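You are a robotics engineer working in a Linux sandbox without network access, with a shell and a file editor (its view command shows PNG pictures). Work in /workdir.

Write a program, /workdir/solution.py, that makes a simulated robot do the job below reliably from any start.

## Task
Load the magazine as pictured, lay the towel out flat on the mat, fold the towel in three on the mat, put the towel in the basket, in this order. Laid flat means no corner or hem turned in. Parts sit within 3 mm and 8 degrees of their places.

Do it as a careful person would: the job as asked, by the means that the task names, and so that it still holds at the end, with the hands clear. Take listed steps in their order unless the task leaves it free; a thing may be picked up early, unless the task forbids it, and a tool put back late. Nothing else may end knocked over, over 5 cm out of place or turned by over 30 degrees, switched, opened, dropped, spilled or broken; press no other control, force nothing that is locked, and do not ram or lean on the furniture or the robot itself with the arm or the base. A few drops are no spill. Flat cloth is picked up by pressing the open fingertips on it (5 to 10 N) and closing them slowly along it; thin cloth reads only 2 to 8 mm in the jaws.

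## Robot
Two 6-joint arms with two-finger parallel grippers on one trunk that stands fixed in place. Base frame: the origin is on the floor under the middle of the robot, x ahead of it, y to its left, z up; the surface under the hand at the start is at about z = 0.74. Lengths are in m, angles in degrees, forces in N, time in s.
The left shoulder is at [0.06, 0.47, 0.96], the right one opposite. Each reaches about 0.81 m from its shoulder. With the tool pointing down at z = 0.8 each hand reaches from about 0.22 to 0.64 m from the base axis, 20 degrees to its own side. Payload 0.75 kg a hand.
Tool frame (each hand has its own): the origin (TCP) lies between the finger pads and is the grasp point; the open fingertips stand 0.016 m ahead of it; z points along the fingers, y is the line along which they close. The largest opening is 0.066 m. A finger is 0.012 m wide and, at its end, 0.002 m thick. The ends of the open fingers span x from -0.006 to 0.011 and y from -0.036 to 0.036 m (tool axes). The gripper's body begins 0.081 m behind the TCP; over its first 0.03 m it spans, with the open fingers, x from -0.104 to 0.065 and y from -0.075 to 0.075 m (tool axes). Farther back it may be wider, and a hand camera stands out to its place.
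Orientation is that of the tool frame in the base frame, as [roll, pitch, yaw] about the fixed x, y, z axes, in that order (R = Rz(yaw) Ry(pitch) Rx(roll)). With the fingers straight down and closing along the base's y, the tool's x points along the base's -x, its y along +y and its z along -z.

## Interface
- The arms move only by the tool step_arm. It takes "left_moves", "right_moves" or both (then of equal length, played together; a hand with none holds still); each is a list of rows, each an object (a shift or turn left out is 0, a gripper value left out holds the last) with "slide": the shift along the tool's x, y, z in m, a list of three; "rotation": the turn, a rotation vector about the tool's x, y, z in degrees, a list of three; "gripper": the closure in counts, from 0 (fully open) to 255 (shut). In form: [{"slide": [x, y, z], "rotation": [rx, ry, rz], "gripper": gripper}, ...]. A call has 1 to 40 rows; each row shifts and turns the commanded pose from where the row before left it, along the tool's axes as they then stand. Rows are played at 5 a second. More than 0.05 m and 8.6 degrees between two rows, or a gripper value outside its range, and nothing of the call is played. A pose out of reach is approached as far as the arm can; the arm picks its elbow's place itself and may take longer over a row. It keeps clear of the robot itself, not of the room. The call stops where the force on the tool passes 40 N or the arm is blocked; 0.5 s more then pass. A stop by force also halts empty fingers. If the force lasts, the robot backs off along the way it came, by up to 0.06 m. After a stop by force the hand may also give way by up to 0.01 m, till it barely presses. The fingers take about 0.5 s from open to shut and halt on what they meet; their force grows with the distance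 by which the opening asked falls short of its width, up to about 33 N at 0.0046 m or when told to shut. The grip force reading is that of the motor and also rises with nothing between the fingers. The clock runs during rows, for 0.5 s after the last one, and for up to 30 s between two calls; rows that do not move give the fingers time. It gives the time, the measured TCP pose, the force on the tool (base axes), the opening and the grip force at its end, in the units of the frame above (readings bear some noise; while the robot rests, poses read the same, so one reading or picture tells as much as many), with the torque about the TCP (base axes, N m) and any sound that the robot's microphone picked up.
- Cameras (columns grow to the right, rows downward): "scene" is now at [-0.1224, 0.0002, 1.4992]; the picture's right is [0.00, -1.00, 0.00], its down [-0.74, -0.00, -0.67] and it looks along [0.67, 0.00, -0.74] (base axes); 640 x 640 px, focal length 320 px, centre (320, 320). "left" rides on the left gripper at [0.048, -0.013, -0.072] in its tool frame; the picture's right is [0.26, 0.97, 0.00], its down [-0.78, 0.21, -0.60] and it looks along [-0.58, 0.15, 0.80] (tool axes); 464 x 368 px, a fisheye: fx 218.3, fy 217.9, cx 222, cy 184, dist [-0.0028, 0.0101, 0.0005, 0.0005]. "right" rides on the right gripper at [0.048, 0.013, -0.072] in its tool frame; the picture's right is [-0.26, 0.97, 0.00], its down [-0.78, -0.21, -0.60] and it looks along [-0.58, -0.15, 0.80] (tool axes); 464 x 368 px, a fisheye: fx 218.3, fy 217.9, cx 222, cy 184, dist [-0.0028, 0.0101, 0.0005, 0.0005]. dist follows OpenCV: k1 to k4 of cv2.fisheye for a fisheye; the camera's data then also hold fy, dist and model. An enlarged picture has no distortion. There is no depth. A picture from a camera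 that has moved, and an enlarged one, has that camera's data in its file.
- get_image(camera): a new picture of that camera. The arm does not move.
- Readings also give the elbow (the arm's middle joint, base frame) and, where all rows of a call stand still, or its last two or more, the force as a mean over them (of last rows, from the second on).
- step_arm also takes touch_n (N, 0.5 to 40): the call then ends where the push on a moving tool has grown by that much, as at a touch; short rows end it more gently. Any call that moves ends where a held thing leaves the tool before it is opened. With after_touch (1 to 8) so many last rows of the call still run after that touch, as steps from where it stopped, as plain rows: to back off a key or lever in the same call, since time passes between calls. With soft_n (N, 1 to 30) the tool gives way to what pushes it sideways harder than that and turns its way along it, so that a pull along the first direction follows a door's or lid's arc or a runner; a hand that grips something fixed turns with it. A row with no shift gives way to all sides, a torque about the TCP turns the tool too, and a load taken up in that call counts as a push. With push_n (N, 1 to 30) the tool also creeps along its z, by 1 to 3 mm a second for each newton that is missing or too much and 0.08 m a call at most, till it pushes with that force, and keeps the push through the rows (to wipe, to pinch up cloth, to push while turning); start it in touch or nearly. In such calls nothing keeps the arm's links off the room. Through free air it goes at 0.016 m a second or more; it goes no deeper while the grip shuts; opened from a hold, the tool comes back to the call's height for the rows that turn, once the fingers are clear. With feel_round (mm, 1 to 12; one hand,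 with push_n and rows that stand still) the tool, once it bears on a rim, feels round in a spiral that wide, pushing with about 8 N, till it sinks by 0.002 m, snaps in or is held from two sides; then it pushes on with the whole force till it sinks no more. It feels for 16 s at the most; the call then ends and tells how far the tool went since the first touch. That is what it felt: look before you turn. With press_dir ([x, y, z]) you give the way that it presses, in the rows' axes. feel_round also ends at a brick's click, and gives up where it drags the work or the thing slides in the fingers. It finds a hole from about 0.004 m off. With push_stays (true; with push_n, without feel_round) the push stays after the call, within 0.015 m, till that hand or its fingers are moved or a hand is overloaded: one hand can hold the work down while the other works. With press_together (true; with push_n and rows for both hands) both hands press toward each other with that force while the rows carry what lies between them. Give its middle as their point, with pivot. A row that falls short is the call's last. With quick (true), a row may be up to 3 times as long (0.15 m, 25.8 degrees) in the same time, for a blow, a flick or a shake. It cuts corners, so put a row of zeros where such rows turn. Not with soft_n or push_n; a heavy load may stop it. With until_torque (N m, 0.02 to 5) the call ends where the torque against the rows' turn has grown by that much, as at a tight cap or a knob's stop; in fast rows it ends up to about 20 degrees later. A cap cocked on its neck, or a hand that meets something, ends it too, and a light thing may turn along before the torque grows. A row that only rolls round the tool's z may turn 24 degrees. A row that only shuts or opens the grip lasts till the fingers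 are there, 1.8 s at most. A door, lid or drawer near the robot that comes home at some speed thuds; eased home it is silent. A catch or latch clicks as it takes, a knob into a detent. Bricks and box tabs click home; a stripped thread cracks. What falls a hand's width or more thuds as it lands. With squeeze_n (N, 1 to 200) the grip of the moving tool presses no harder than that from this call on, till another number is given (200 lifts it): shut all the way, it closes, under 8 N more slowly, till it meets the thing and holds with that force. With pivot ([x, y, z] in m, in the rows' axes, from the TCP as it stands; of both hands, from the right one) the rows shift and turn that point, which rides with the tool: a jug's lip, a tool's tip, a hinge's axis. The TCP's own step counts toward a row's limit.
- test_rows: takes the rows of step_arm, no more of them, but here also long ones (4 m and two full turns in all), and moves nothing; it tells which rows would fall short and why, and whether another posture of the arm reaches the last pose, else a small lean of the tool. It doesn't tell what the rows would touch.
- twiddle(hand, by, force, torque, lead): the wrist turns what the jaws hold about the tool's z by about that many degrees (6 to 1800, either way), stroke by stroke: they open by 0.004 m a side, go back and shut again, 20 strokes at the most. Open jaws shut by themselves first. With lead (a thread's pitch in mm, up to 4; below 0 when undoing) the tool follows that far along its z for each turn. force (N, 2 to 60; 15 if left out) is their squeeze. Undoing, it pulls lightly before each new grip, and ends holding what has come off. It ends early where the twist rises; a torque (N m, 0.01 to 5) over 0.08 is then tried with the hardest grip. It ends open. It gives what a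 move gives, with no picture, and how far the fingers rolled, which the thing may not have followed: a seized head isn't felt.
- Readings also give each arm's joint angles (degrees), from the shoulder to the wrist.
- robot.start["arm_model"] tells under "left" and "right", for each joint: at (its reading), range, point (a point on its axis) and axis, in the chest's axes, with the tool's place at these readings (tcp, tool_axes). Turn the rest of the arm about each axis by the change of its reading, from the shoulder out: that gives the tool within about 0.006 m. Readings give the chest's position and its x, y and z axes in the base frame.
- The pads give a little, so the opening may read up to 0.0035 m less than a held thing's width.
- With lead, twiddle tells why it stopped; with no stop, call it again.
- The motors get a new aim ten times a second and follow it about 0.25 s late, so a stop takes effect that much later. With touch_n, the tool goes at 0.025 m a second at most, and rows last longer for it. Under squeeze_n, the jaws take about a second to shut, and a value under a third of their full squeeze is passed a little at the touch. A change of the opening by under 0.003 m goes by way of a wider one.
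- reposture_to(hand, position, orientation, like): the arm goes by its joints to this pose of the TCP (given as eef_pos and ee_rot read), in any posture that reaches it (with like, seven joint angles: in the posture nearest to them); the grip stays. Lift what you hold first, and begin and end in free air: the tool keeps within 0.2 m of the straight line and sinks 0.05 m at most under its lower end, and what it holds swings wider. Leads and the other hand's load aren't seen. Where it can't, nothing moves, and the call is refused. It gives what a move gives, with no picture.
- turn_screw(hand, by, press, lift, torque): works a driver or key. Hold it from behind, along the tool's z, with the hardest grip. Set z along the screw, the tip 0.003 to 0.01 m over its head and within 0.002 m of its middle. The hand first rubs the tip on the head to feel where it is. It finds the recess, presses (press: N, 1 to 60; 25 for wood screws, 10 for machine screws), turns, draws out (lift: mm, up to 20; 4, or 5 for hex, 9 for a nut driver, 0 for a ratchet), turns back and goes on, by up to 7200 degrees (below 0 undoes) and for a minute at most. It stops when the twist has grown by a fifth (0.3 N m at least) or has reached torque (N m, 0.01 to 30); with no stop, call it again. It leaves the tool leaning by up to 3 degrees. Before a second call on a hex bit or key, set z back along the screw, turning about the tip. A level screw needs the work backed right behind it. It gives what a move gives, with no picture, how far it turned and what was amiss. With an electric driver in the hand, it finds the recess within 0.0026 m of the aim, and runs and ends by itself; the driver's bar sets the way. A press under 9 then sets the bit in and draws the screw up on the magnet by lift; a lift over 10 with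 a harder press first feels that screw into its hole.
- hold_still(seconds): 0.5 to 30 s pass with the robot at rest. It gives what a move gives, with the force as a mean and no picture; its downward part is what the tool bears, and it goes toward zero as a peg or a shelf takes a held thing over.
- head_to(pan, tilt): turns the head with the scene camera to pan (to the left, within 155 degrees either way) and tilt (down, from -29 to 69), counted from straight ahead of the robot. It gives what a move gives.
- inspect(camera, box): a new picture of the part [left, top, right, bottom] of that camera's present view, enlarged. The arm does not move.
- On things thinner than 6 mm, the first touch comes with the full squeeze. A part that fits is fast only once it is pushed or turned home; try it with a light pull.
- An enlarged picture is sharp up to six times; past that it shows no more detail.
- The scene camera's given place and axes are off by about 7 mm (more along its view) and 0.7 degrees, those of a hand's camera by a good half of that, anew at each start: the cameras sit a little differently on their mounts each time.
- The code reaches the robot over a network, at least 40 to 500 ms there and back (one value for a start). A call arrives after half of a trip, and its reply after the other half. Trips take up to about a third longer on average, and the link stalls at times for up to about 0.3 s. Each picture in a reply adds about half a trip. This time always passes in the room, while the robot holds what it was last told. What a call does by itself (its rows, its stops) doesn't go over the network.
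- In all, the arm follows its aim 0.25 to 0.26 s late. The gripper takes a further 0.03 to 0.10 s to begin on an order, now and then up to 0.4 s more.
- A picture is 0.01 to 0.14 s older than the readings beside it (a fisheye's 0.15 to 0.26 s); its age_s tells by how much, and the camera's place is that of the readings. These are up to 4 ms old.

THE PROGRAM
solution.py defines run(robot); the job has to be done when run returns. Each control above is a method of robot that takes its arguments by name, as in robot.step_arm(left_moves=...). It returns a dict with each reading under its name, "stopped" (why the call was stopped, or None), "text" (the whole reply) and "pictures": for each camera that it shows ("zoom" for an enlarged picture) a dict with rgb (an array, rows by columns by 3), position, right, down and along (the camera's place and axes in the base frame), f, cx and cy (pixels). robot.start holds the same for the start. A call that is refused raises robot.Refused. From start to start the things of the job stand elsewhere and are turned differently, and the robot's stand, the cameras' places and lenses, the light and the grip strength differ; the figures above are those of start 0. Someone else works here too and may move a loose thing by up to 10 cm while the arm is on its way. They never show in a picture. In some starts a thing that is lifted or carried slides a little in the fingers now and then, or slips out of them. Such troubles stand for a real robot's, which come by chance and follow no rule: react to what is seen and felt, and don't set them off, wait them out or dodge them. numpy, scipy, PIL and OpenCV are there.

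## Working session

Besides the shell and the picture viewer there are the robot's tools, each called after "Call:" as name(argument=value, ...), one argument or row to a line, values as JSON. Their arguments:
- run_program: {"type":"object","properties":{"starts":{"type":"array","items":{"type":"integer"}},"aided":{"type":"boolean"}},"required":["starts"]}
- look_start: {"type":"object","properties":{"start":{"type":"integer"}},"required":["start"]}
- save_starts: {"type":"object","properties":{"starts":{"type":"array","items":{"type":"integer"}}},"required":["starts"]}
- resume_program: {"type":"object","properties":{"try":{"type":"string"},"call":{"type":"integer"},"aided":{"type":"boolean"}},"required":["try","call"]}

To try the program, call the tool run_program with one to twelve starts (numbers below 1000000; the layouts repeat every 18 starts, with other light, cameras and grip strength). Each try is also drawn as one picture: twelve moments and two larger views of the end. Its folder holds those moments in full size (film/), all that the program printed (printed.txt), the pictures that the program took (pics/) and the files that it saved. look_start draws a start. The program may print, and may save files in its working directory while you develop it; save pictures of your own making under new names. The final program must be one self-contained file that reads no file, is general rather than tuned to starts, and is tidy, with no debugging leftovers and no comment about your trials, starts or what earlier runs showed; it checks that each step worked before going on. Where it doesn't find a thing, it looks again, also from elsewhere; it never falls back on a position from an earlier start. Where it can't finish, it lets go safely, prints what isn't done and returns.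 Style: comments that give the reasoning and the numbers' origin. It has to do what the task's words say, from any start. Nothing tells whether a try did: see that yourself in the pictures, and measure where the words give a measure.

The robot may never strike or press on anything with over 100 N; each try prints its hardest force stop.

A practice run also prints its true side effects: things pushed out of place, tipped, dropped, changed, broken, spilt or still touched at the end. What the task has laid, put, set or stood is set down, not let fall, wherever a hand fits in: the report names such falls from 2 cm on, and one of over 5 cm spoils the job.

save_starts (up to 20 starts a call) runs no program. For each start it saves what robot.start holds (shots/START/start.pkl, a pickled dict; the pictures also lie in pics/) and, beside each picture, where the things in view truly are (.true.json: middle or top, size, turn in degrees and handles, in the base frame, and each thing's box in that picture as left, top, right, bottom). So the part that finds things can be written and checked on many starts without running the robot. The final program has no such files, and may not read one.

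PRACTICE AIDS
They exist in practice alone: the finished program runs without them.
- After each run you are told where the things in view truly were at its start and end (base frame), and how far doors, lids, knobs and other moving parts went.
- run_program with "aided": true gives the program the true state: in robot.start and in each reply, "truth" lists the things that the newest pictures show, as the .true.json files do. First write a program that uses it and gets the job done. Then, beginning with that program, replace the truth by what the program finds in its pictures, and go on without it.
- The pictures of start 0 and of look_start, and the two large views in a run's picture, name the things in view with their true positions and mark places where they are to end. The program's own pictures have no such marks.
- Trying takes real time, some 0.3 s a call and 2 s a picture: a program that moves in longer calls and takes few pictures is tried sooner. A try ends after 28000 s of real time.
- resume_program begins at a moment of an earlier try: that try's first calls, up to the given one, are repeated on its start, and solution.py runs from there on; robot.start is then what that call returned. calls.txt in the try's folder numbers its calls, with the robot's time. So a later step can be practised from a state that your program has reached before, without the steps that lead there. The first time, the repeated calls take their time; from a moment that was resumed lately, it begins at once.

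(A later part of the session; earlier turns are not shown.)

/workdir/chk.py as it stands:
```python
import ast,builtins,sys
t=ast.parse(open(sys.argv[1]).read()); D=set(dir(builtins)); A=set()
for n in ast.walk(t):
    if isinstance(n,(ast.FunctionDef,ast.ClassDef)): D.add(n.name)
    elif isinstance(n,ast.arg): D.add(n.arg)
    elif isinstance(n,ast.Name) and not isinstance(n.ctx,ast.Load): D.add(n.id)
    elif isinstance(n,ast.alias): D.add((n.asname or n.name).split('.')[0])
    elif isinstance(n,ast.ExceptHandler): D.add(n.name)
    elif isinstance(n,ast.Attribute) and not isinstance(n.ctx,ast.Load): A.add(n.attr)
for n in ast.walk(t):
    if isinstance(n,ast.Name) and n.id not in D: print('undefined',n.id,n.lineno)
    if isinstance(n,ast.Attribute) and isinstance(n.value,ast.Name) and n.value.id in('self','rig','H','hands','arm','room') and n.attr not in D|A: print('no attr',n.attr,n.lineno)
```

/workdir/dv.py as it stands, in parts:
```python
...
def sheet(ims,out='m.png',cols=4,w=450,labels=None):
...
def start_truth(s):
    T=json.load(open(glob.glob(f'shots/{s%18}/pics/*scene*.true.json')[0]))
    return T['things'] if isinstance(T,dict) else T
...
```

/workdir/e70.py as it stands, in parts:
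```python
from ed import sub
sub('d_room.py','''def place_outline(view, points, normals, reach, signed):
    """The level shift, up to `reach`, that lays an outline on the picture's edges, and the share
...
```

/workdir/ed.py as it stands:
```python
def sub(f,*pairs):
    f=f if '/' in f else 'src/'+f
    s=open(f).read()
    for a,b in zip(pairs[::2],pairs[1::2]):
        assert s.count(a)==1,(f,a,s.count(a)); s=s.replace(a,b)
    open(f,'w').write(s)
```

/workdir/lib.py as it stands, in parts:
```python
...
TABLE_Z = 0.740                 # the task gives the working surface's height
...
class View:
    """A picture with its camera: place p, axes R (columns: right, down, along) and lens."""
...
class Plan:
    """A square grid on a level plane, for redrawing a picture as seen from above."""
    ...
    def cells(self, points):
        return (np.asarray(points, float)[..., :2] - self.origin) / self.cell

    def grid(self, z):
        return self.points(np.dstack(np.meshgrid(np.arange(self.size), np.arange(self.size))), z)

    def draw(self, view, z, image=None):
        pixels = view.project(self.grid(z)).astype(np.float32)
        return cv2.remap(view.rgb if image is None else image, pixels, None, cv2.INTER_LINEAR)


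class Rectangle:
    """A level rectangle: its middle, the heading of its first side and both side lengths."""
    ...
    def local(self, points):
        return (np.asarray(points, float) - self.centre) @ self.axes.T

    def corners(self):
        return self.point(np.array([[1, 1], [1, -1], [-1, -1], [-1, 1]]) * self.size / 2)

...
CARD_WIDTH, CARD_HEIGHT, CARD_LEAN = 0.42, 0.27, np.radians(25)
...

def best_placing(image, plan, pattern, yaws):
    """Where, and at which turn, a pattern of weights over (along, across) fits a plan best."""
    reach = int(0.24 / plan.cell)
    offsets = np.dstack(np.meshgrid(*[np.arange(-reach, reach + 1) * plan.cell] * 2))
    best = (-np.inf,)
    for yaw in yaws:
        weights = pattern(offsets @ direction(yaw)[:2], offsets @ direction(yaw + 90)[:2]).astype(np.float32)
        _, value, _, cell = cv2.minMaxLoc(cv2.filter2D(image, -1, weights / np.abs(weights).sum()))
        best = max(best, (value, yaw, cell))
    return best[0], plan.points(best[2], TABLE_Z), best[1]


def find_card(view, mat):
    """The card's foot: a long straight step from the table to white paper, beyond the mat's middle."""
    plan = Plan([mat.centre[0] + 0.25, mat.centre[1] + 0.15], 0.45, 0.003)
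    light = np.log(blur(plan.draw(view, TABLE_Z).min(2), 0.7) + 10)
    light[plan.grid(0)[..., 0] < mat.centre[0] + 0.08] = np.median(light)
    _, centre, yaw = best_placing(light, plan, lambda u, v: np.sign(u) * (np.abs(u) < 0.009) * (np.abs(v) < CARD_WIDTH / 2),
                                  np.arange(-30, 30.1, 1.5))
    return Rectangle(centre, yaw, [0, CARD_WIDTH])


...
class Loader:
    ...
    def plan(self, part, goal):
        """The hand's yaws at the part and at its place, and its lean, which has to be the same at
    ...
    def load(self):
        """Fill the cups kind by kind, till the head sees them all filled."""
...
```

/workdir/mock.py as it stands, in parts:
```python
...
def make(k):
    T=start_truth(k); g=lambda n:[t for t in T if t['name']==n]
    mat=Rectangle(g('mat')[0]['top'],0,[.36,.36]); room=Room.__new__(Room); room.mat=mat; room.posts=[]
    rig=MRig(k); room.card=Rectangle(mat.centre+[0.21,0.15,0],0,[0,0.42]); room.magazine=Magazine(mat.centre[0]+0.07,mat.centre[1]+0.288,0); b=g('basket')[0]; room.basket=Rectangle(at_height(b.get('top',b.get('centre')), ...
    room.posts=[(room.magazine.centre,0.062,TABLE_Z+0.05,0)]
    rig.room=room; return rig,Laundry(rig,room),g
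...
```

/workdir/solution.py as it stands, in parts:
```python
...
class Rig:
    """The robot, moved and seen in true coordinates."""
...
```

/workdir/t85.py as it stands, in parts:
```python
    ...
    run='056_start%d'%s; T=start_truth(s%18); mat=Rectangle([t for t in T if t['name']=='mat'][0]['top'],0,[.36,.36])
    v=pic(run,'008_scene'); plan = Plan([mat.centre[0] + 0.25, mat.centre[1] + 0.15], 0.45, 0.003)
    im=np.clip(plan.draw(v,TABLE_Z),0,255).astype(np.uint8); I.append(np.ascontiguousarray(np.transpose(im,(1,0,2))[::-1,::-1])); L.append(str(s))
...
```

View /workdir/m.png

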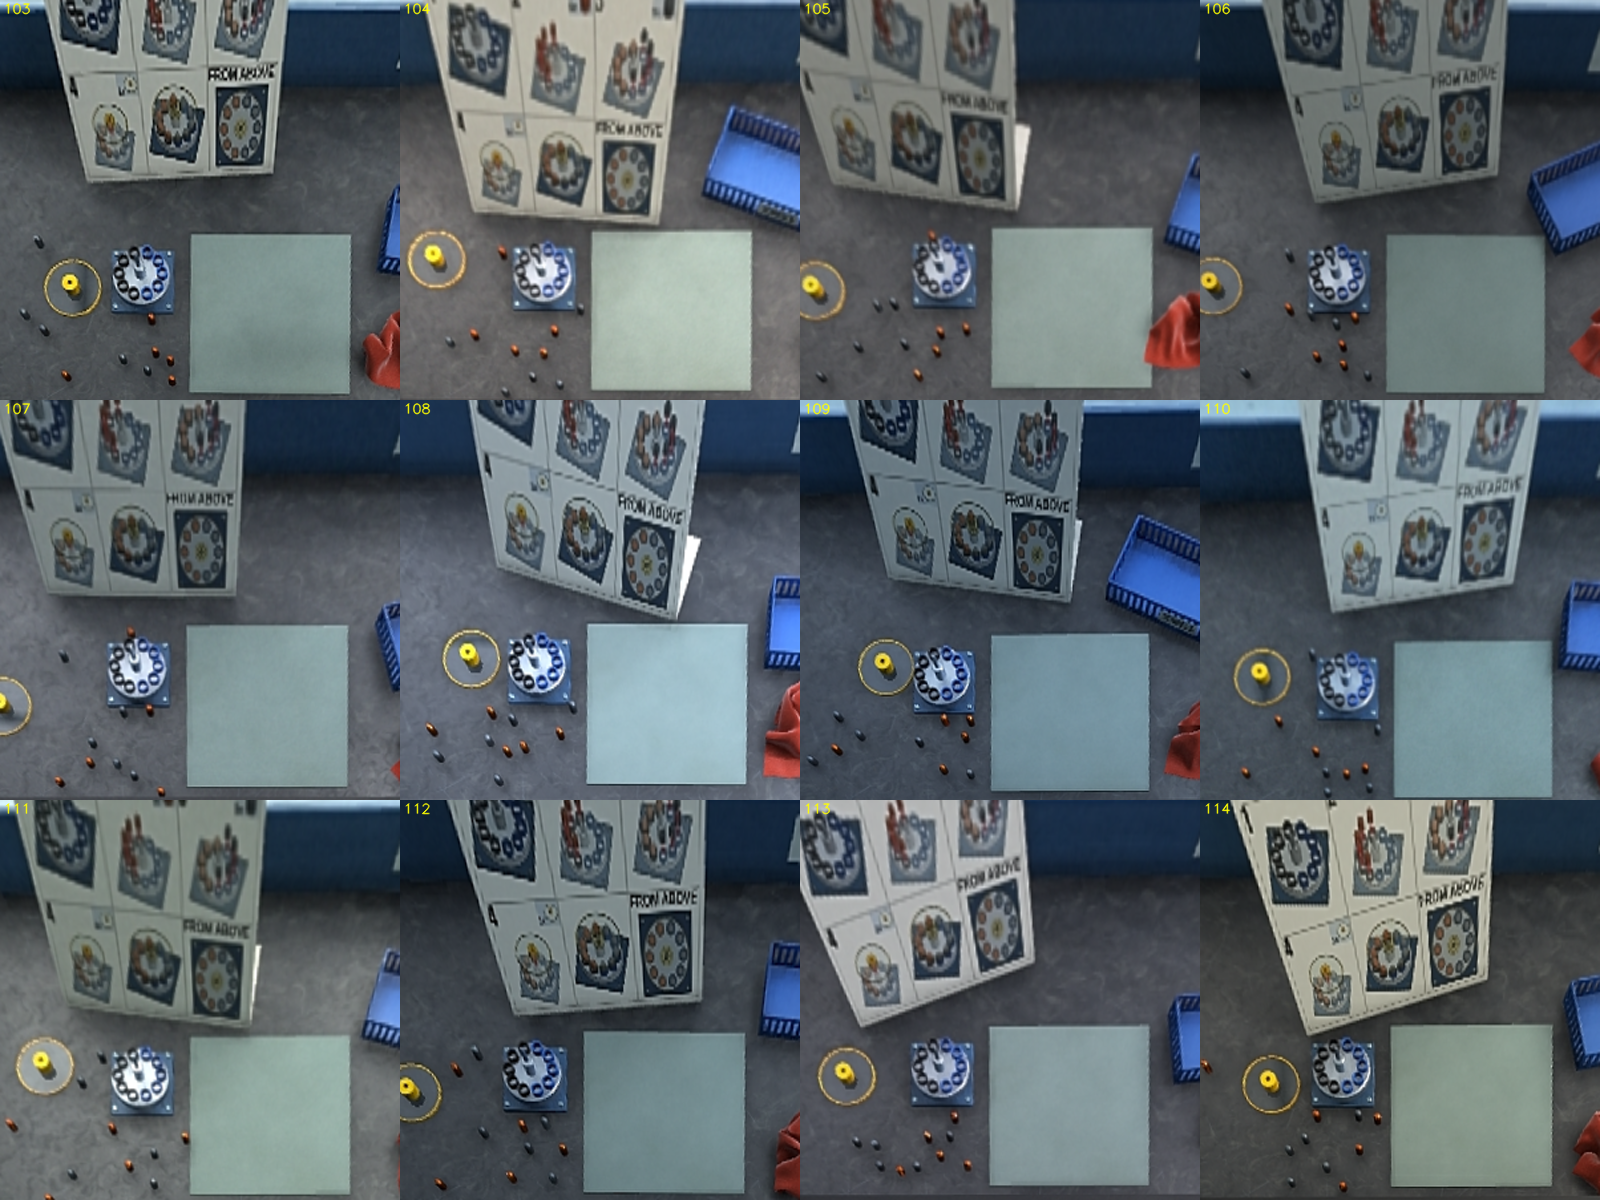

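```bash
cd /workdir && python3 - <<'EOF'
from ed import sub
sub('d_room.py',
'''def best_placing(image, plan, pattern, yaws):
    """Where, and at which turn, a pattern of weights over (along, across) fits a plan best."""''',
'''def best_placing(image, plan, pattern, yaws, allowed=None):
    """Where, and at which turn, a pattern of weights over (along, across) fits a plan best.
    A mask may tell the cells that are allowed for its middle."""''',
'''weights / np.abs(weights).sum()))
        best = max(best, (value, yaw, cell))''','''weights / np.abs(weights).sum()), allowed)
        best = max(best, (value, yaw, cell))''',
'''a long straight step from the table to white paper, beyond the mat's middle."""''','''a long straight step from the table to white paper."""''',
'''    light[plan.grid(0)[..., 0] < mat.centre[0] + 0.08] = np.median(light)
''','''    # The mat's near edge and the table's back are such steps too; the card stands between the mat and that back.
    behind = mat.local(plan.grid(TABLE_Z))[..., 0] - mat.size[0] / 2
''',
'''np.arange(-30, 30.1, 1.5))
    return Rectangle(centre, yaw, [0, CARD_WIDTH])''','''np.arange(-30, 30.1, 1.5), ((behind > 0) & (behind < 0.2)).astype(np.uint8))
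    return Rectangle(centre, yaw, [0, CARD_WIDTH])''')
EOF
cat src/[a-y]_*.py > lib.py
cat > t86.py <<'EOF'
from mock import *
import os,sys,collections
from multiprocessing import Pool
def pic(j):
    d=json.load(open(j)); d['rgb']=cv2.imread(j[:-4]+'png')[...,::-1].copy(); return View(d)
M={k:Rectangle([t for t in start_truth(k) if t['name']=='mat'][0]['top'],0,[.36,.36]) for k in range(18)}
J={}
for j in sorted(glob.glob('runs/0[2-5]*_start*/pics/008_scene.json')):
    s=int(j.split('start')[1].split('/')[0])
    if os.path.exists(j.replace('008_scene','007_zoom')): J[s]=j
def one(s):
    c=find_card(pic(J[s]),M[s%18]); return s,(c.centre-M[s%18].centre)[:2],c.yaw
with Pool(2) as p: R=p.map(one,sorted(J))
pickle.dump(R,open('cards.pkl','wb'))
for k in range(18): print(k,' | '.join('%d: %.0f %.0f %.0f'%(s,c[0]*1e3,c[1]*1e3,y) for s,c,y in R if s%18==k))
I=[];L=[]
for k in range(18):
    s,c,y=[r for r in R if r[0]%18==k][-1]; mat=M[k]; plan=Plan([mat.centre[0]+0.25,mat.centre[1]+0.15],0.45,0.003)
    im=np.ascontiguousarray(np.clip(plan.draw(pic(J[s]),TABLE_Z),0,255).astype(np.uint8)); r=Rectangle(mat.centre+[*c,0],y,[0,CARD_WIDTH]).corners()
    cv2.line(im,*[tuple(int(x) for x in plan.cells(q)) for q in r[:2]],(255,0,255),1)
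    I.append(np.ascontiguousarray(np.transpose(im,(1,0,2))[::-1,::-1])); L.append(str(s))
sheet(I,cols=6,w=300,labels=L)
EOF
OMP_NUM_THREADS=1 timeout 200 python3 t86.py
for d in runs/056_start*; do echo $d $(tail -1 $d/calls.txt | cut -d' ' -f2) $(stat -c %y $d/pics/006_scene.png | cut -c12-19) $(stat -c %y $d/printed.txt | cut -c12-19); done
```

```text
0 0: 247 192 -16 | 18: 211 174 -16 | 54: 244 180 -16 | 108: 262 177 -16
1 1: 283 192 -9 | 19: 274 192 -8 | 37: 295 207 -9 | 109: 271 195 -8
2 2: 301 90 9 | 20: 316 120 9 | 38: 271 108 9 | 56: 271 120 8 | 110: 253 99 9
3 21: 241 267 -8 | 39: 229 255 -8 | 57: 208 255 -8 | 111: 208 234 -8
4 4: 229 129 4 | 22: 220 132 4 | 40: 241 123 4 | 58: 220 105 4 | 112: 229 135 4
5 5: 244 276 20 | 41: 244 288 20 | 59: 247 264 20 | 113: 259 270 21
6 24: 217 162 16 | 42: 238 186 16 | 114: 232 153 18
7 43: 253 273 4 | 61: 247 279 4
8 8: 241 93 0 | 26: 256 105 0 | 44: 241 114 0
9 9: 304 156 6 | 27: 319 153 4 | 45: 304 144 3 | 63: 298 153 4
10 46: 259 198 6
11 11: 256 171 -3 | 29: 247 195 -2 | 47: 232 165 -2
12 12: 202 150 9 | 30: 187 144 9 | 48: 199 150 9 | 66: 217 165 9
13 103: 301 177 3
14 14: 208 219 -4 | 32: 199 255 -3 | 50: 196 255 -4 | 68: 214 246 -4 | 104: 208 228 -4
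15 33: 226 330 -8 | 69: 238 333 -8 | 105: 253 312 -8
16 16: 280 138 10 | 34: 271 120 9 | 52: 289 141 10 | 70: 268 144 10 | 106: 274 129 9
17 71: 253 255 0 | 107: 259 273 0
runs/056_start103 1037.8 00:00:00 05:51:04
runs/056_start104 759.9 00:00:00 05:32:33
runs/056_start105 1995.4 00:00:00 06:30:24
runs/056_start106 895.0 00:00:00 05:37:18
runs/056_start107 1132.8 00:00:00 05:40:27
runs/056_start108 839.9 00:00:00 05:34:41
runs/056_start109 572.0 00:00:00 05:27:15
runs/056_start110 1248.5 00:00:00 05:46:11
runs/056_start111 3025.0 00:00:00 06:45:08
runs/056_start112 907.1 00:00:00 05:37:12
runs/056_start113 861.1 00:00:00 05:36:10
runs/056_start114 700.0 00:00:00 05:34:05
```

View /workdir/m.png

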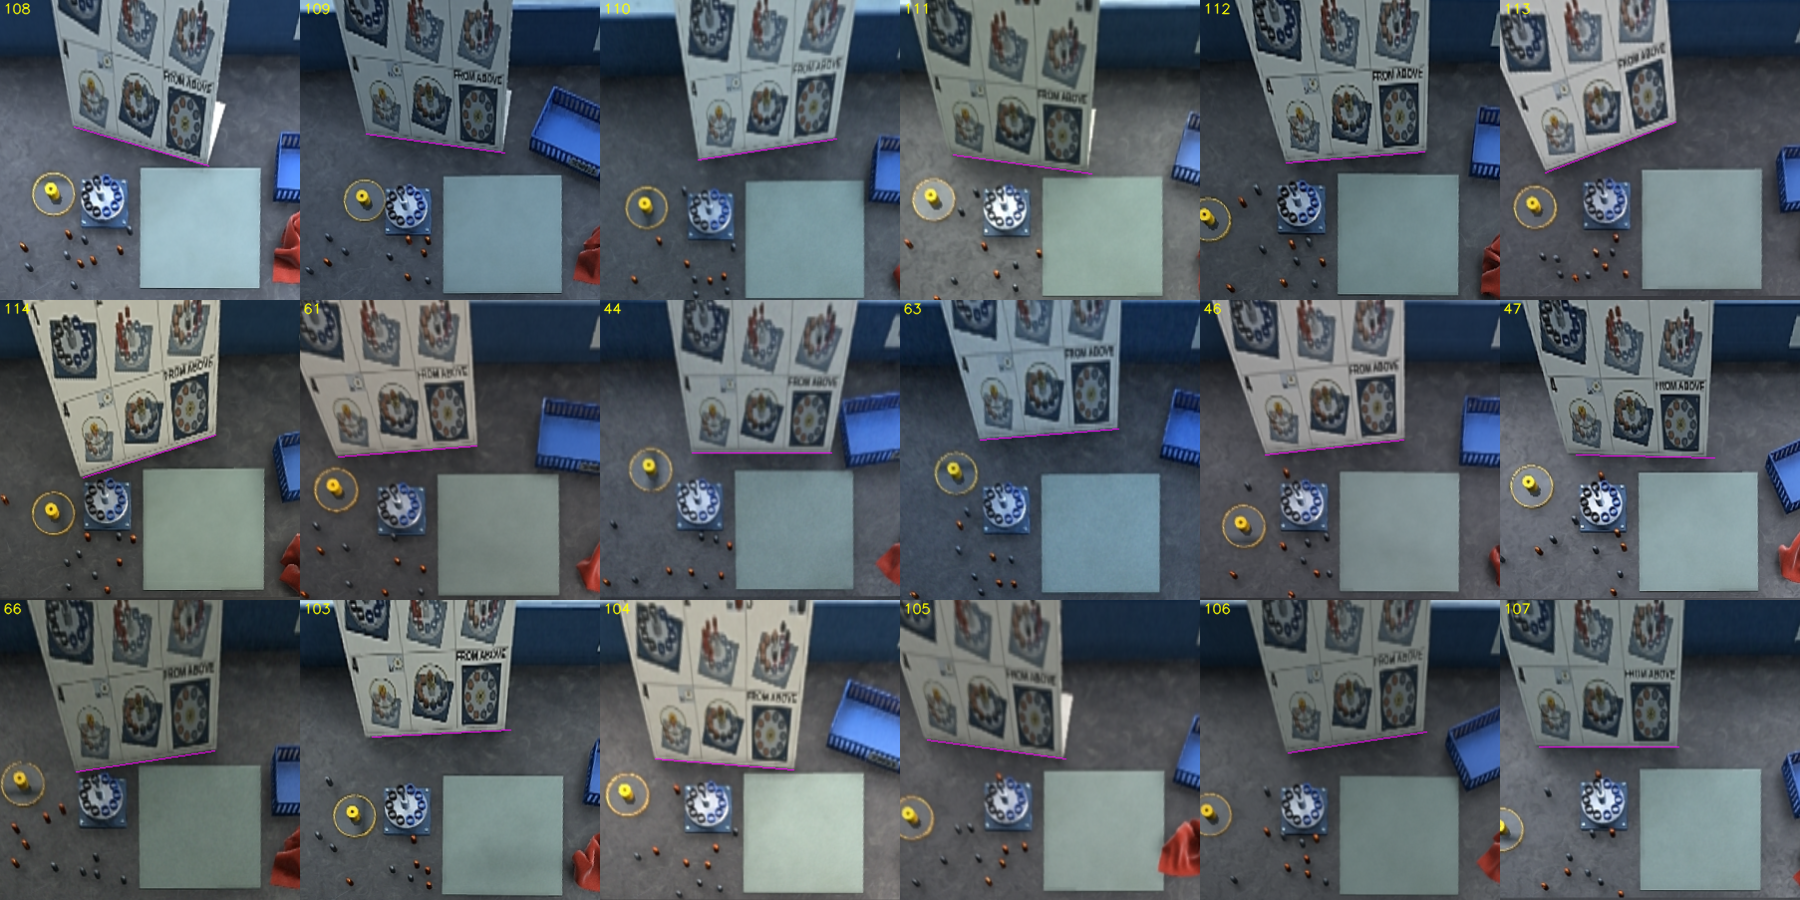

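```bash
cd /workdir && python3 - <<'EOF'
from ed import sub
sub('d_room.py','((behind > 0) & (behind < 0.2)).astype(np.uint8))','(np.abs(behind - 0.08) < 0.12).astype(np.uint8))',
"    # The mat's near edge and the table's back are such steps too; the card stands between the mat and that back.\n",
"    # The mat's near edge and the table's back are such steps too. The card stands between those two,\n    # so its middle is sought from 4 cm before the mat's far edge to 20 cm behind it.\n")
EOF
sed -i 's|room.card=Rectangle(mat.centre+\[0.21,0.15,0\],0,\[0,0.42\])|cs=np.median([[*c,y] for s,c,y in pickle.load(open("cards.pkl","rb")) if s%18==k],0); room.card=Rectangle(mat.centre+[cs[0]-0.004,cs[1],0],cs[2],[0,0.42])|' mock.py
cat src/[a-y]_*.py > lib.py; cp cards.pkl cards0.pkl
(OMP_NUM_THREADS=1 timeout 100 python3 t86.py >/dev/null; python3 -c "
import pickle,numpy as np
a,b=[pickle.load(open(f,'rb')) for f in ('cards0.pkl','cards.pkl')]; print(len(a),max(np.abs(x[1]-y[1]).max() for x,y in zip(a,b)))")
timeout 150 ./mk.sh 500 | sed 's/open.*stow [0-9/]*//' | grep -v '\[\]$' | cut -c1-250; grep -h wall runs/055_start{54,57,69}/printed.txt; for s in 54 57 69; do tail -1 runs/055_start$s/calls.txt; done; grep -n "def take" -A16 src/b_*.py | head -30
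```

```text
62 0.0
12 [ 0.57  -0.075] [-0.028  0.022]  ['no turn -0.12']
wall 1133
wall 1264
wall 709
422 588.4 s inspect
414 638.5 s inspect
306 484.7 s inspect
188:    def take(self, reply):
189-        self.reply = reply
190-        for arm in self.arms:
191-            arm.read(reply)
192-        return reply
193-
194-    # --- motion ---
195-
196-    def anchor(self, arm, joints=None):
197-        """Make the commanded pose known again, by sending the arm to where it is, or to true joints."""
198-        joints, arm.trim = arm.joints + arm.offsets if joints is None else joints, np.zeros(6)
199-        p, R = arm.command_for(joints, np.zeros(6))
200-        try:
201-            self.take(self.robot.reposture_to(
202-                hand=arm.name, position=p.tolist(),
203-                orientation=Rotation.from_matrix(R).as_euler("xyz", degrees=True).tolist(),
204-                like=np.insert(np.degrees((joints - arm.offsets) * arm.signs), 2, 0).tolist()))
```

```bash
cd /workdir && cat src/*.py > sol_057.py && cp -r src src_057 && diff sol_056.py sol_057.py; python3 chk.py sol_057.py; cat sol_057.py - > solution.py <<'EOF'


import time
_job = run


class _Late(BaseException):
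    pass


def run(robot):
    begun, take = time.time(), Rig.take

    def timed(self, reply):
        if time.time() - begun > 3270:
            raise _Late
        return take(self, reply)

    Rig.take = timed
    try:
        _job(robot)
    except _Late:
        print("Cut off by the test's clock limit.")
EOF
python3 -c "import solution; print(solution.run, solution._job)"
```

```text
964,965c964,966
< def best_placing(image, plan, pattern, yaws):
<     """Where, and at which turn, a pattern of weights over (along, across) fits a plan best."""
---
> def best_placing(image, plan, pattern, yaws, allowed=None):
>     """Where, and at which turn, a pattern of weights over (along, across) fits a plan best.
>     A mask may tell the cells that are allowed for its middle."""
971c972
<         _, value, _, cell = cv2.minMaxLoc(cv2.filter2D(image, -1, weights / np.abs(weights).sum()))
---
>         _, value, _, cell = cv2.minMaxLoc(cv2.filter2D(image, -1, weights / np.abs(weights).sum()), allowed)
977c978
<     """The card's foot: a long straight step from the table to white paper, beyond the mat's middle."""
---
>     """The card's foot: a long straight step from the table to white paper."""
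980c981,983
<     light[plan.grid(0)[..., 0] < mat.centre[0] + 0.08] = np.median(light)
---
>     # The mat's near edge and the table's back are such steps too. The card stands between those two,
>     # so its middle is sought from 4 cm before the mat's far edge to 20 cm behind it.
>     behind = mat.local(plan.grid(TABLE_Z))[..., 0] - mat.size[0] / 2
982c985
<                                   np.arange(-30, 30.1, 1.5))
---
>                                   np.arange(-30, 30.1, 1.5), (np.abs(behind - 0.08) < 0.12).astype(np.uint8))
<function run at 0x7f3323d605e0> <function run at 0x7f330966dd00>
```

Call:
run_program(
  starts=[105,115,116,118,119,120,121,122,123,127,129],
)

```text
start 105: the program ran to its end; ended at 578 s after 405 calls; force stops 0; side effects: none; picture: runs/057_start105/film.png
truly, at the start (base frame, m): plain weld tip middle [0.416, 0.276, 0.751], turned 77.0 degrees; plain weld tip middle [0.362, 0.316, 0.751], turned -92.0 degrees; plain weld tip middle [0.465, 0.21, 0.751], turned -135.0 degrees; plain weld tip middle [0.457, 0.267, 0.751], turned -119.0 degrees; coated weld tip middle [0.36, 0.534, 0.751], turned 97.0 degrees; coated weld tip middle [0.523, 0.372, 0.751], turned 76.0 degrees; coated weld tip middle [0.519, 0.409, 0.751], turned 34.0 degrees; coated weld tip middle [0.427, 0.452, 0.751], turned 135.0 degrees; coated weld tip middle [0.433, 0.348, 0.751], turned 72.0 degrees; magazine cover middle [0.558, 0.552, 0.75], turned 118.0 degrees; towel middle [0.486, -0.307, 0.755], its own corners [[0.479, -0.284, 0.741], [0.524, -0.386, 0.752], [0.493, -0.429, 0.767], [0.398, -0.186, 0.747]], 31% lying open; mat top [0.52, -0.025, 0.744], turned -90.0 degrees; basket top [0.686, -0.422, 0.744],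 turned -110.0 degrees
truly, at the end (base frame, m): plain weld tip middle [0.618, 0.3, 0.775], turned -135.0 degrees; magazine cover middle [0.59, 0.262, 0.798], turned 102.0 degrees; towel middle [0.681, -0.417, 0.749], its own corners [[0.758, -0.293, 0.756], [0.685, -0.262, 0.745], [0.605, -0.532, 0.747], [0.678, -0.568, 0.747]], 33% lying open; mat top [0.52, -0.025, 0.744], turned -90.0 degrees; basket top [0.686, -0.422, 0.744], turned -110.0 degrees
All four steps are done.

start 115: the program ran to its end; ended at 1918 s after 940 calls; force stops 0; side effects: none; picture: runs/057_start115/film.png
truly, at the start (base frame, m): plain weld tip middle [0.337, 0.272, 0.751], turned -152.0 degrees; plain weld tip middle [0.369, 0.498, 0.751], turned 174.0 degrees; plain weld tip middle [0.245, 0.309, 0.751], turned -43.0 degrees; plain weld tip middle [0.24, 0.545, 0.751], turned -50.0 degrees; plain weld tip middle [0.315, 0.197, 0.751], turned -67.0 degrees; coated weld tip middle [0.38, 0.424, 0.751], turned 173.0 degrees; coated weld tip middle [0.248, 0.203, 0.751], turned 169.0 degrees; coated weld tip middle [0.442, 0.51, 0.751], turned 61.0 degrees; coated weld tip middle [0.409, 0.283, 0.751], turned -2.0 degrees; coated weld tip middle [0.272, 0.416, 0.751], turned 107.0 degrees; magazine cover middle [0.555, 0.456, 0.75], turned 59.0 degrees; towel middle [0.359, -0.375, 0.758], its own corners [[0.371, -0.365, 0.742], [0.358, -0.475, 0.741], [0.317, -0.5, 0.751], [0.304, -0.279, 0.741]], 37% lying open; mat top [0.42, -0.025, 0.744], turned -90.0 degrees; basket top [0.681, -0.318, 0.744], turned -97.0 degrees
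truly, at the end (base frame, m): plain weld tip middle [0.518, 0.3, 0.775], turned -153.0 degrees; plain weld tip middle [0.534, 0.276, 0.775], turned -52.0 degrees; coated weld tip middle [0.49, 0.215, 0.775], turned 173.0 degrees; coated weld tip middle [0.462, 0.224, 0.775], turned -176.0 degrees; coated weld tip middle [0.517, 0.224, 0.775], turned 31.0 degrees; coated weld tip middle [0.535, 0.248, 0.775], turned -2.0 degrees; magazine cover middle [0.489, 0.262, 0.798], turned 44.0 degrees; towel middle [0.675, -0.329, 0.751], its own corners [[0.615, -0.445, 0.745], [0.679, -0.478, 0.745], [0.752, -0.21, 0.748], [0.669, -0.17, 0.745]], 35% lying open; mat top [0.42, -0.025, 0.744], turned -90.0 degrees; basket top [0.681, -0.318, 0.744], turned -97.0 degrees
Trying again, as a move was cut short (row 1 (row 1: the arm would meet the robot's body; short by 0.003 m and 0.0 degrees)).
All four steps are done.

start 116: the program ran to its end; ended at 737 s after 459 calls; force stops 0; side effects: none; picture: runs/057_start116/film.png
truly, at the start (base frame, m): plain weld tip middle [0.367, 0.072, 0.751], turned 4.0 degrees; plain weld tip middle [0.26, 0.442, 0.751], turned 58.0 degrees; plain weld tip middle [0.288, 0.188, 0.751], turned 12.0 degrees; plain weld tip middle [0.293, 0.254, 0.751], turned 110.0 degrees; plain weld tip middle [0.279, 0.098, 0.751], turned 110.0 degrees; coated weld tip middle [0.268, 0.358, 0.751], turned 131.0 degrees; coated weld tip middle [0.434, 0.419, 0.751], turned 133.0 degrees; coated weld tip middle [0.396, 0.156, 0.751], turned -138.0 degrees; coated weld tip middle [0.388, 0.112, 0.751], turned -144.0 degrees; coated weld tip middle [0.25, 0.145, 0.751], turned -117.0 degrees; magazine cover middle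 [0.601, 0.309, 0.75], turned -152.0 degrees; towel middle [0.351, -0.501, 0.759], its own corners [[0.407, -0.472, 0.741], [0.331, -0.597, 0.741], [0.306, -0.621, 0.747], [0.32, -0.372, 0.743]], 35% lying open; mat top [0.42, -0.125, 0.744], turned -90.0 degrees; basket top [0.715, -0.447, 0.744], turned -82.0 degrees
truly, at the end (base frame, m): plain weld tip middle [0.534, 0.177, 0.775], turned 20.0 degrees; plain weld tip middle [0.446, 0.176, 0.775], turned 110.0 degrees; plain weld tip middle [0.518, 0.2, 0.775], turned 140.0 degrees; coated weld tip middle [0.445, 0.147, 0.775], turned 116.0 degrees; coated weld tip middle [0.462, 0.123, 0.775], turned 104.0 degrees; coated weld tip middle [0.517, 0.124, 0.775], turned -144.0 degrees; coated weld tip middle [0.49, 0.114, 0.775], turned -102.0 degrees; magazine cover middle [0.49, 0.161, 0.798], turned -160.0 degrees; towel middle [0.715, -0.47, 0.752], its own corners [[0.705, -0.59, 0.745], [0.771, -0.6, 0.76], [0.754, -0.333, 0.762], [0.715, -0.34, 0.745]], 31% lying open; mat top [0.42, -0.125, 0.744], turned -90.0 degrees; basket top [0.715, -0.447, 0.744], turned -82.0 degrees
All four steps are done.

start 118: the program ran to its end; ended at 1188 s after 734 calls; force stops 0; side effects: none; picture: runs/057_start118/film.png
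truly, at the start (base frame, m): plain weld tip middle [0.369, 0.321, 0.751], turned -33.0 degrees; plain weld tip middle [0.587, 0.313, 0.751], turned -104.0 degrees; plain weld tip middle [0.284, 0.469, 0.751], turned 72.0 degrees; plain weld tip middle [0.289, 0.221, 0.751], turned 50.0 degrees; plain weld tip middle [0.225, 0.296, 0.751], turned 66.0 degrees; coated weld tip middle [0.328, 0.262, 0.751], turned 10.0 degrees; coated weld tip middle [0.398, 0.192, 0.751], turned -41.0 degrees; coated weld tip middle [0.549, 0.427, 0.751], turned -109.0 degrees; coated weld tip middle [0.381, 0.248, 0.751], turned -47.0 degrees; coated weld tip middle [0.29, 0.184, 0.751], turned -154.0 degrees; magazine cover middle [0.434, 0.442, 0.75], turned 162.0 degrees; towel middle [0.356, -0.396, 0.757], its own corners [[0.355, -0.381, 0.741], [0.355, -0.496, 0.741], [0.334, -0.512, 0.774], [0.327, -0.325, 0.741]], 33% lying open; mat top [0.42, -0.025, 0.744], turned -90.0 degrees; basket top [0.695, -0.384, 0.744], turned -93.0 degrees
truly, at the end (base frame, m): plain weld tip middle [0.49, 0.309, 0.775], turned 82.0 degrees; coated weld tip middle [0.446, 0.247, 0.775], turned 11.0 degrees; coated weld tip middle [0.517, 0.224, 0.775], turned -41.0 degrees; coated weld tip middle [0.489, 0.215, 0.775], turned -31.0 degrees; coated weld tip middle [0.462, 0.223, 0.775], turned -138.0 degrees; magazine cover middle [0.489, 0.262, 0.798], turned 148.0 degrees; towel middle [0.687, -0.387, 0.748], its own corners [[0.639, -0.243, 0.745], [0.712, -0.264, 0.779], [0.725, -0.524, 0.762], [0.642, -0.528, 0.745]], 35% lying open; mat top [0.42, -0.025, 0.744], turned -90.0 degrees; basket top [0.695, -0.384, 0.744], turned -93.0 degrees
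Trying again, as the towel does not lie well in the basket.
All four steps are done.

start 119: the program ran to its end; ended at 1074 s after 646 calls; force stops 0; side effects: none; picture: runs/057_start119/film.png
truly, at the start (base frame, m): plain weld tip middle [0.37, 0.199, 0.751], turned -57.0 degrees; plain weld tip middle [0.412, 0.217, 0.751], turned 79.0 degrees; plain weld tip middle [0.235, 0.23, 0.751], turned 74.0 degrees; plain weld tip middle [0.359, 0.452, 0.751], turned -42.0 degrees; plain weld tip middle [0.58, 0.264, 0.751], turned 52.0 degrees; coated weld tip middle [0.451, 0.344, 0.751], turned -42.0 degrees; coated weld tip middle [0.362, 0.283, 0.751], turned -54.0 degrees; coated weld tip middle [0.337, 0.566, 0.751], turned -60.0 degrees; coated weld tip middle [0.29, 0.21, 0.751], turned -107.0 degrees; coated weld tip middle [0.393, 0.41, 0.751], turned -45.0 degrees; magazine cover middle [0.558, 0.476, 0.75], turned -10.0 degrees; towel middle [0.375, -0.376, 0.757], its own corners [[0.398, -0.369, 0.741], [0.386, -0.491, 0.741], [0.31, -0.486, 0.741], [0.34, -0.285, 0.741]], 37% lying open; mat top [0.42, -0.025, 0.744], turned -90.0 degrees; basket top [0.617, -0.42, 0.744], turned -66.0 degrees; leaflet middle [0.747, 0.157, 0.873], turned -92.0 degrees
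truly, at the end (base frame, m): plain weld tip middle [0.49, 0.309, 0.775], turned -27.0 degrees; plain weld tip middle [0.517, 0.3, 0.775], turned 49.0 degrees; plain weld tip middle [0.445, 0.277, 0.775], turned 73.0 degrees; coated weld tip middle [0.535, 0.248, 0.775], turned -70.0 degrees; coated weld tip middle [0.518, 0.224, 0.775], turned -91.0 degrees; coated weld tip middle [0.49, 0.215, 0.775], turned -45.0 degrees; magazine cover middle [0.491, 0.262, 0.798], turned -25.0 degrees; towel middle [0.619, -0.443, 0.749], its own corners [[0.639, -0.591, 0.745], [0.654, -0.478, 0.748], [0.615, -0.297, 0.746], [0.505, -0.339, 0.745]], 37% lying open; mat top [0.42, -0.025, 0.744], turned -90.0 degrees; basket top [0.617, -0.42, 0.744], turned -66.0 degrees
All four steps are done.

start 120: the program ran to its end; ended at 660 s after 438 calls; force stops 0; side effects: none; picture: runs/057_start120/film.png
truly, at the start (base frame, m): plain weld tip middle [0.592, 0.374, 0.751], turned -171.0 degrees; plain weld tip middle [0.618, 0.328, 0.751], turned 44.0 degrees; plain weld tip middle [0.461, 0.468, 0.751], turned 170.0 degrees; plain weld tip middle [0.562, 0.465, 0.751], turned 171.0 degrees; plain weld tip middle [0.515, 0.436, 0.751], turned 6.0 degrees; coated weld tip middle [0.436, 0.27, 0.751], turned 121.0 degrees; coated weld tip middle [0.478, 0.231, 0.751], turned -17.0 degrees; coated weld tip middle [0.412, 0.15, 0.751], turned -105.0 degrees; coated weld tip middle [0.428, 0.228, 0.751], turned -52.0 degrees; coated weld tip middle [0.45, 0.352, 0.751], turned -47.0 degrees; magazine cover middle [0.699, 0.447, 0.75], turned -59.0 degrees; towel middle [0.484, -0.377, 0.758], its own corners [[0.477, -0.354, 0.741], [0.525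, -0.459, 0.741], [0.521, -0.489, 0.747], [0.403, -0.283, 0.741]], 32% lying open; mat top [0.57, -0.075, 0.744], turned -90.0 degrees; basket top [0.686, -0.462, 0.744], turned -89.0 degrees
truly, at the end (base frame, m): plain weld tip middle [0.596, 0.226, 0.775], turned 139.0 degrees; plain weld tip middle [0.64, 0.259, 0.775], turned 156.0 degrees; plain weld tip middle [0.612, 0.251, 0.775], turned 6.0 degrees; coated weld tip middle [0.613, 0.174, 0.775], turned 120.0 degrees; coated weld tip middle [0.668, 0.174, 0.775], turned -105.0 degrees; coated weld tip middle [0.595, 0.198, 0.775], turned -48.0 degrees; magazine cover middle [0.639, 0.212, 0.798], turned -74.0 degrees; towel middle [0.682, -0.477, 0.75], its own corners [[0.721, -0.333, 0.763], [0.638, -0.332, 0.745], [0.643, -0.615, 0.745], [0.719, -0.618, 0.755]], 31% lying open; mat top [0.57, -0.075, 0.744], turned -90.0 degrees; basket top [0.686, -0.462, 0.744], turned -89.0 degrees
All four steps are done.

start 121: the program ran to its end; ended at 1039 s after 547 calls; force stops 0; side effects: none; picture: runs/057_start121/film.png
truly, at the start (base frame, m): plain weld tip middle [0.327, 0.13, 0.751], turned -5.0 degrees; plain weld tip middle [0.309, 0.097, 0.751], turned -179.0 degrees; plain weld tip middle [0.265, 0.093, 0.751], turned 104.0 degrees; plain weld tip middle [0.402, 0.14, 0.751], turned 13.0 degrees; plain weld tip middle [0.274, 0.33, 0.751], turned -8.0 degrees; coated weld tip middle [0.313, 0.203, 0.751], turned 104.0 degrees; coated weld tip middle [0.376, 0.38, 0.751], turned -167.0 degrees; coated weld tip middle [0.413, 0.425, 0.751], turned -134.0 degrees; coated weld tip middle [0.287, 0.148, 0.751], turned -38.0 degrees; coated weld tip middle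 [0.577, 0.396, 0.751], turned 135.0 degrees; magazine cover middle [0.477, 0.321, 0.75], turned 6.0 degrees; towel middle [0.359, -0.432, 0.758], its own corners [[0.395, -0.408, 0.741], [0.41, -0.512, 0.758], [0.318, -0.554, 0.752], [0.333, -0.335, 0.741]], 33% lying open; mat top [0.42, -0.125, 0.744], turned -90.0 degrees; basket top [0.57, -0.549, 0.744], turned -99.0 degrees
truly, at the end (base frame, m): plain weld tip middle [0.489, 0.209, 0.775], turned -5.0 degrees; plain weld tip middle [0.518, 0.199, 0.775], turned -149.0 degrees; plain weld tip middle [0.462, 0.2, 0.775], turned 151.0 degrees; plain weld tip middle [0.535, 0.176, 0.775], turned -1.0 degrees; coated weld tip middle [0.489, 0.115, 0.775], turned 135.0 degrees; coated weld tip middle [0.445, 0.148, 0.775], turned 164.0 degrees; coated weld tip middle [0.462, 0.124, 0.775], turned -149.0 degrees; coated weld tip middle [0.518, 0.124, 0.775], turned -38.0 degrees; coated weld tip middle [0.534, 0.147, 0.775], turned 105.0 degrees; magazine cover middle [0.49, 0.162, 0.798], turned 6.0 degrees; towel middle [0.552, -0.557, 0.75], its own corners [[0.547, -0.405, 0.746], [0.495, -0.691, 0.745], [0.565, -0.601, 0.765], [0.6, -0.433, 0.757]], 36% lying open; mat top [0.42, -0.125, 0.744], turned -90.0 degrees; basket top [0.57, -0.549, 0.744], turned -99.0 degrees
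All four steps are done.

start 122: the program ran to its end; ended at 1462 s after 868 calls; force stops 1, the hardest at 46 N; side effects: none; picture: runs/057_start122/film.png
truly, at the start (base frame, m): plain weld tip middle [0.318, 0.16, 0.751], turned -127.0 degrees; plain weld tip middle [0.36, 0.315, 0.751], turned 39.0 degrees; plain weld tip middle [0.544, 0.253, 0.751], turned 90.0 degrees; plain weld tip middle [0.325, 0.225, 0.751], turned -168.0 degrees; plain weld tip middle [0.368, 0.136, 0.751], turned 161.0 degrees; coated weld tip middle [0.266, 0.185, 0.751], turned 94.0 degrees; coated weld tip middle [0.345, 0.371, 0.751], turned 133.0 degrees; coated weld tip middle [0.233, 0.246, 0.751], turned -45.0 degrees; coated weld tip middle [0.25, 0.124, 0.751], turned 116.0 degrees; coated weld tip middle [0.418, 0.078, 0.751], turned 28.0 degrees; magazine cover middle [0.536, 0.406, 0.75], turned -4.0 degrees; towel middle [0.358, -0.502, 0.757], its own corners [[0.39, -0.454, 0.749], [0.408, -0.581, 0.741], [0.414, -0.606, 0.742], [0.264, -0.425, 0.744]], 32% lying open; mat top [0.42, -0.125, 0.744], turned -90.0 degrees; basket top [0.695, -0.384, 0.744], turned -110.0 degrees
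truly, at the end (base frame, m): plain weld tip middle [0.49, 0.209, 0.775], turned -126.0 degrees; plain weld tip middle [0.518, 0.199, 0.775], turned 177.0 degrees; coated weld tip middle [0.49, 0.115, 0.775], turned 125.0 degrees; coated weld tip middle [0.463, 0.123, 0.775], turned 117.0 degrees; coated weld tip middle [0.445, 0.147, 0.775], turned -59.0 degrees; coated weld tip middle [0.518, 0.124, 0.775], turned 116.0 degrees; coated weld tip middle [0.535, 0.147, 0.775], turned 60.0 degrees; magazine cover middle [0.49, 0.162, 0.798], turned -19.0 degrees; towel middle [0.678, -0.39, 0.75], its own corners [[0.7, -0.23, 0.748], [0.71, -0.295, 0.773], [0.683, -0.537, 0.759], [0.598, -0.493, 0.745]], 35% lying open; mat top [0.42, -0.125, 0.744], turned -90.0 degrees; basket top [0.695, -0.384, 0.744], turned -110.0 degrees
Trying again, as a move was cut short (stopped in row 2 (right hand): the force on the tool passed its limit at 46 N (the readings are from after the stop); the commanded pose is now the measured one).
All four steps are done.

start 123: the program ran to its end; ended at 840 s after 474 calls; force stops 0; side effects: none; picture: runs/057_start123/film.png
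truly, at the start (base frame, m): plain weld tip middle [0.416, 0.276, 0.751], turned 77.0 degrees; plain weld tip middle [0.362, 0.316, 0.751], turned -92.0 degrees; plain weld tip middle [0.465, 0.21, 0.751], turned -135.0 degrees; plain weld tip middle [0.457, 0.267, 0.751], turned -119.0 degrees; coated weld tip middle [0.36, 0.534, 0.751], turned 97.0 degrees; coated weld tip middle [0.523, 0.372, 0.751], turned 76.0 degrees; coated weld tip middle [0.519, 0.409, 0.751], turned 34.0 degrees; coated weld tip middle [0.427, 0.452, 0.751], turned 135.0 degrees; coated weld tip middle [0.433, 0.348, 0.751], turned 72.0 degrees; magazine cover middle [0.558, 0.552, 0.75], turned 118.0 degrees; towel middle [0.486, -0.307, 0.755], its own corners [[0.479, -0.284, 0.741], [0.524, -0.386, 0.752], [0.493, -0.429, 0.767], [0.398, -0.186, 0.747]], 31% lying open; mat top [0.52, -0.025, 0.744], turned -90.0 degrees; basket top [0.686, -0.422, 0.744], turned -110.0 degrees
truly, at the end (base frame, m): plain weld tip middle [0.545, 0.277, 0.775], turned -178.0 degrees; plain weld tip middle [0.618, 0.3, 0.775], turned -133.0 degrees; plain weld tip middle [0.59, 0.31, 0.775], turned -104.0 degrees; coated weld tip middle [0.545, 0.248, 0.775], turned 66.0 degrees; coated weld tip middle [0.563, 0.224, 0.775], turned 120.0 degrees; magazine cover middle [0.59, 0.262, 0.798], turned 102.0 degrees; towel middle [0.683, -0.439, 0.749], its own corners [[0.779, -0.333, 0.746], [0.675, -0.289, 0.745], [0.59, -0.557, 0.748], [0.71, -0.5, 0.76]], 35% lying open; mat top [0.52, -0.025, 0.744], turned -90.0 degrees; basket top [0.686, -0.422, 0.744], turned -110.0 degrees
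All four steps are done.

start 127: the program ran to its end; ended at 1345 s after 769 calls; force stops 0; side effects: none; picture: runs/057_start127/film.png
truly, at the start (base frame, m): plain weld tip middle [0.4, 0.258, 0.751], turned 65.0 degrees; plain weld tip middle [0.288, 0.26, 0.751], turned 141.0 degrees; plain weld tip middle [0.398, 0.2, 0.751], turned -165.0 degrees; plain weld tip middle [0.334, 0.504, 0.751], turned -12.0 degrees; plain weld tip middle [0.36, 0.211, 0.751], turned 131.0 degrees; coated weld tip middle [0.41, 0.501, 0.751], turned 39.0 degrees; coated weld tip middle [0.351, 0.316, 0.751], turned 142.0 degrees; coated weld tip middle [0.31, 0.56, 0.751], turned -12.0 degrees; coated weld tip middle [0.367, 0.451, 0.751], turned 69.0 degrees; coated weld tip middle [0.277, 0.199, 0.751], turned 178.0 degrees; magazine cover middle [0.528, 0.396, 0.75], turned -57.0 degrees; towel middle [0.36, -0.33, 0.757], its own corners [[0.392, -0.277, 0.755], [0.42, -0.413, 0.741], [0.398, -0.365, 0.764], [0.282, -0.239, 0.741]], 28% lying open; mat top [0.42, -0.025, 0.744], turned -90.0 degrees; basket top [0.679, -0.298, 0.744], turned -115.0 degrees; leaflet middle [0.797, 0.169, 0.873], turned -98.0 degrees
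truly, at the end (base frame, m): plain weld tip middle [0.518, 0.3, 0.775], turned 66.0 degrees; plain weld tip middle [0.462, 0.3, 0.775], turned 155.0 degrees; plain weld tip middle [0.534, 0.276, 0.775], turned -165.0 degrees; plain weld tip middle [0.49, 0.309, 0.775], turned 147.0 degrees; coated weld tip middle [0.489, 0.215, 0.775], turned 141.0 degrees; coated weld tip middle [0.517, 0.223, 0.775], turned -167.0 degrees; magazine cover middle [0.49, 0.261, 0.798], turned -56.0 degrees; towel middle [0.666, -0.308, 0.75], its own corners [[0.634, -0.445, 0.747], [0.757, -0.198, 0.76], [0.698, -0.162, 0.746], [0.57, -0.408, 0.746]], 33% lying open; mat top [0.42, -0.025, 0.744], turned -90.0 degrees; basket top [0.679, -0.298, 0.744], turned -115.0 degrees
All four steps are done.

start 129: the program ran to its end; ended at 1341 s after 804 calls; force stops 0; side effects: none; picture: runs/057_start129/film.png
truly, at the start (base frame, m): plain weld tip middle [0.277, 0.416, 0.751], turned 130.0 degrees; plain weld tip middle [0.435, 0.277, 0.751], turned 61.0 degrees; plain weld tip middle [0.351, 0.239, 0.751], turned 175.0 degrees; plain weld tip middle [0.413, 0.113, 0.751], turned -146.0 degrees; plain weld tip middle [0.443, 0.503, 0.751], turned 48.0 degrees; coated weld tip middle [0.597, 0.302, 0.751], turned -82.0 degrees; coated weld tip middle [0.312, 0.184, 0.751], turned 34.0 degrees; coated weld tip middle [0.333, 0.367, 0.751], turned -130.0 degrees; coated weld tip middle [0.54, 0.346, 0.751], turned -92.0 degrees; coated weld tip middle [0.379, 0.183, 0.751], turned -144.0 degrees; magazine cover middle [0.583, 0.433, 0.75], turned 178.0 degrees; towel middle [0.388, -0.435, 0.759], its own corners [[0.42, -0.399, 0.743], [0.448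, -0.516, 0.741], [0.439, -0.53, 0.748], [0.251, -0.4, 0.741]], 36% lying open; mat top [0.47, -0.075, 0.744], turned -90.0 degrees; basket top [0.676, -0.469, 0.744], turned -106.0 degrees
truly, at the end (base frame, m): plain weld tip middle [0.513, 0.25, 0.775], turned 147.0 degrees; plain weld tip middle [0.585, 0.226, 0.775], turned -131.0 degrees; coated weld tip middle [0.513, 0.173, 0.775], turned 35.0 degrees; coated weld tip middle [0.54, 0.165, 0.775], turned -114.0 degrees; magazine cover middle [0.54, 0.212, 0.798], turned 159.0 degrees; towel middle [0.666, -0.471, 0.75], its own corners [[0.676, -0.616, 0.751], [0.597, -0.588, 0.745], [0.686, -0.313, 0.745], [0.739, -0.349, 0.759]], 34% lying open; mat top [0.47, -0.075, 0.744], turned -90.0 degrees; basket top [0.676, -0.469, 0.744], turned -106.0 degrees
All four steps are done.
```

```bash
cd /workdir && cp sol_057.py solution.py && python3 -c "import solution; print(solution.run)" && grep -c "_Late\|import time" solution.py; OMP_NUM_THREADS=1 timeout 50 python3 t80.py 057 105 115 116 118 119 120 121 122 123 127 129 | cut -c1-130
```

```text
<function run at 0x7f92e8d41d00>
0
105 7 flat share 0.982 blunt [0.1 0.2 0.1 0.4] folded [[0.104, 0.301], [0.097, 0.295]]
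115 30 flat share 1.011 blunt [0.4 0.2 0.1 0.3] folded [[0.11, 0.306], [0.109, 0.305]]
116 10 flat share 0.981 blunt [0.3 0.1 0.2 0.3] folded [[0.115, 0.304], [0.112, 0.296]]
118 23 flat share 0.986 blunt [0.1 0.3 0.2 0.1] folded [[0.107, 0.302], [0.101, 0.302]]
119 19 flat share 0.984 blunt [0.1 0.3 0.3 0.2] folded [[0.106, 0.301], [0.104, 0.316]]
120 7 flat share 1.014 blunt [0.1 0.3 0.1 0.1] folded [[0.11, 0.309], [0.099, 0.308]]
121 13 flat share 0.974 blunt [0.4 0.3 0.2 0.1] folded [[0.105, 0.301], [0.094, 0.302]]
122 28 flat share 0.985 blunt [0.3 0.2 0.3 0.2] folded [[0.109, 0.301], [0.105, 0.3], [0.098, 0.302]]
123 7 flat share 1.021 blunt [0.1 0.  0.4 0.1] folded [[0.107, 0.305], [0.103, 0.298]]
127 24 flat share 1.034 blunt [0.5 0.5 0.4 0.2] folded [[0.117, 0.308], [0.106, 0.298]]
129 24 flat share 0.971 blunt [0.1 0.2 0.7 0.3] folded [[0.116, 0.306], [0.089, 0.309]]
```

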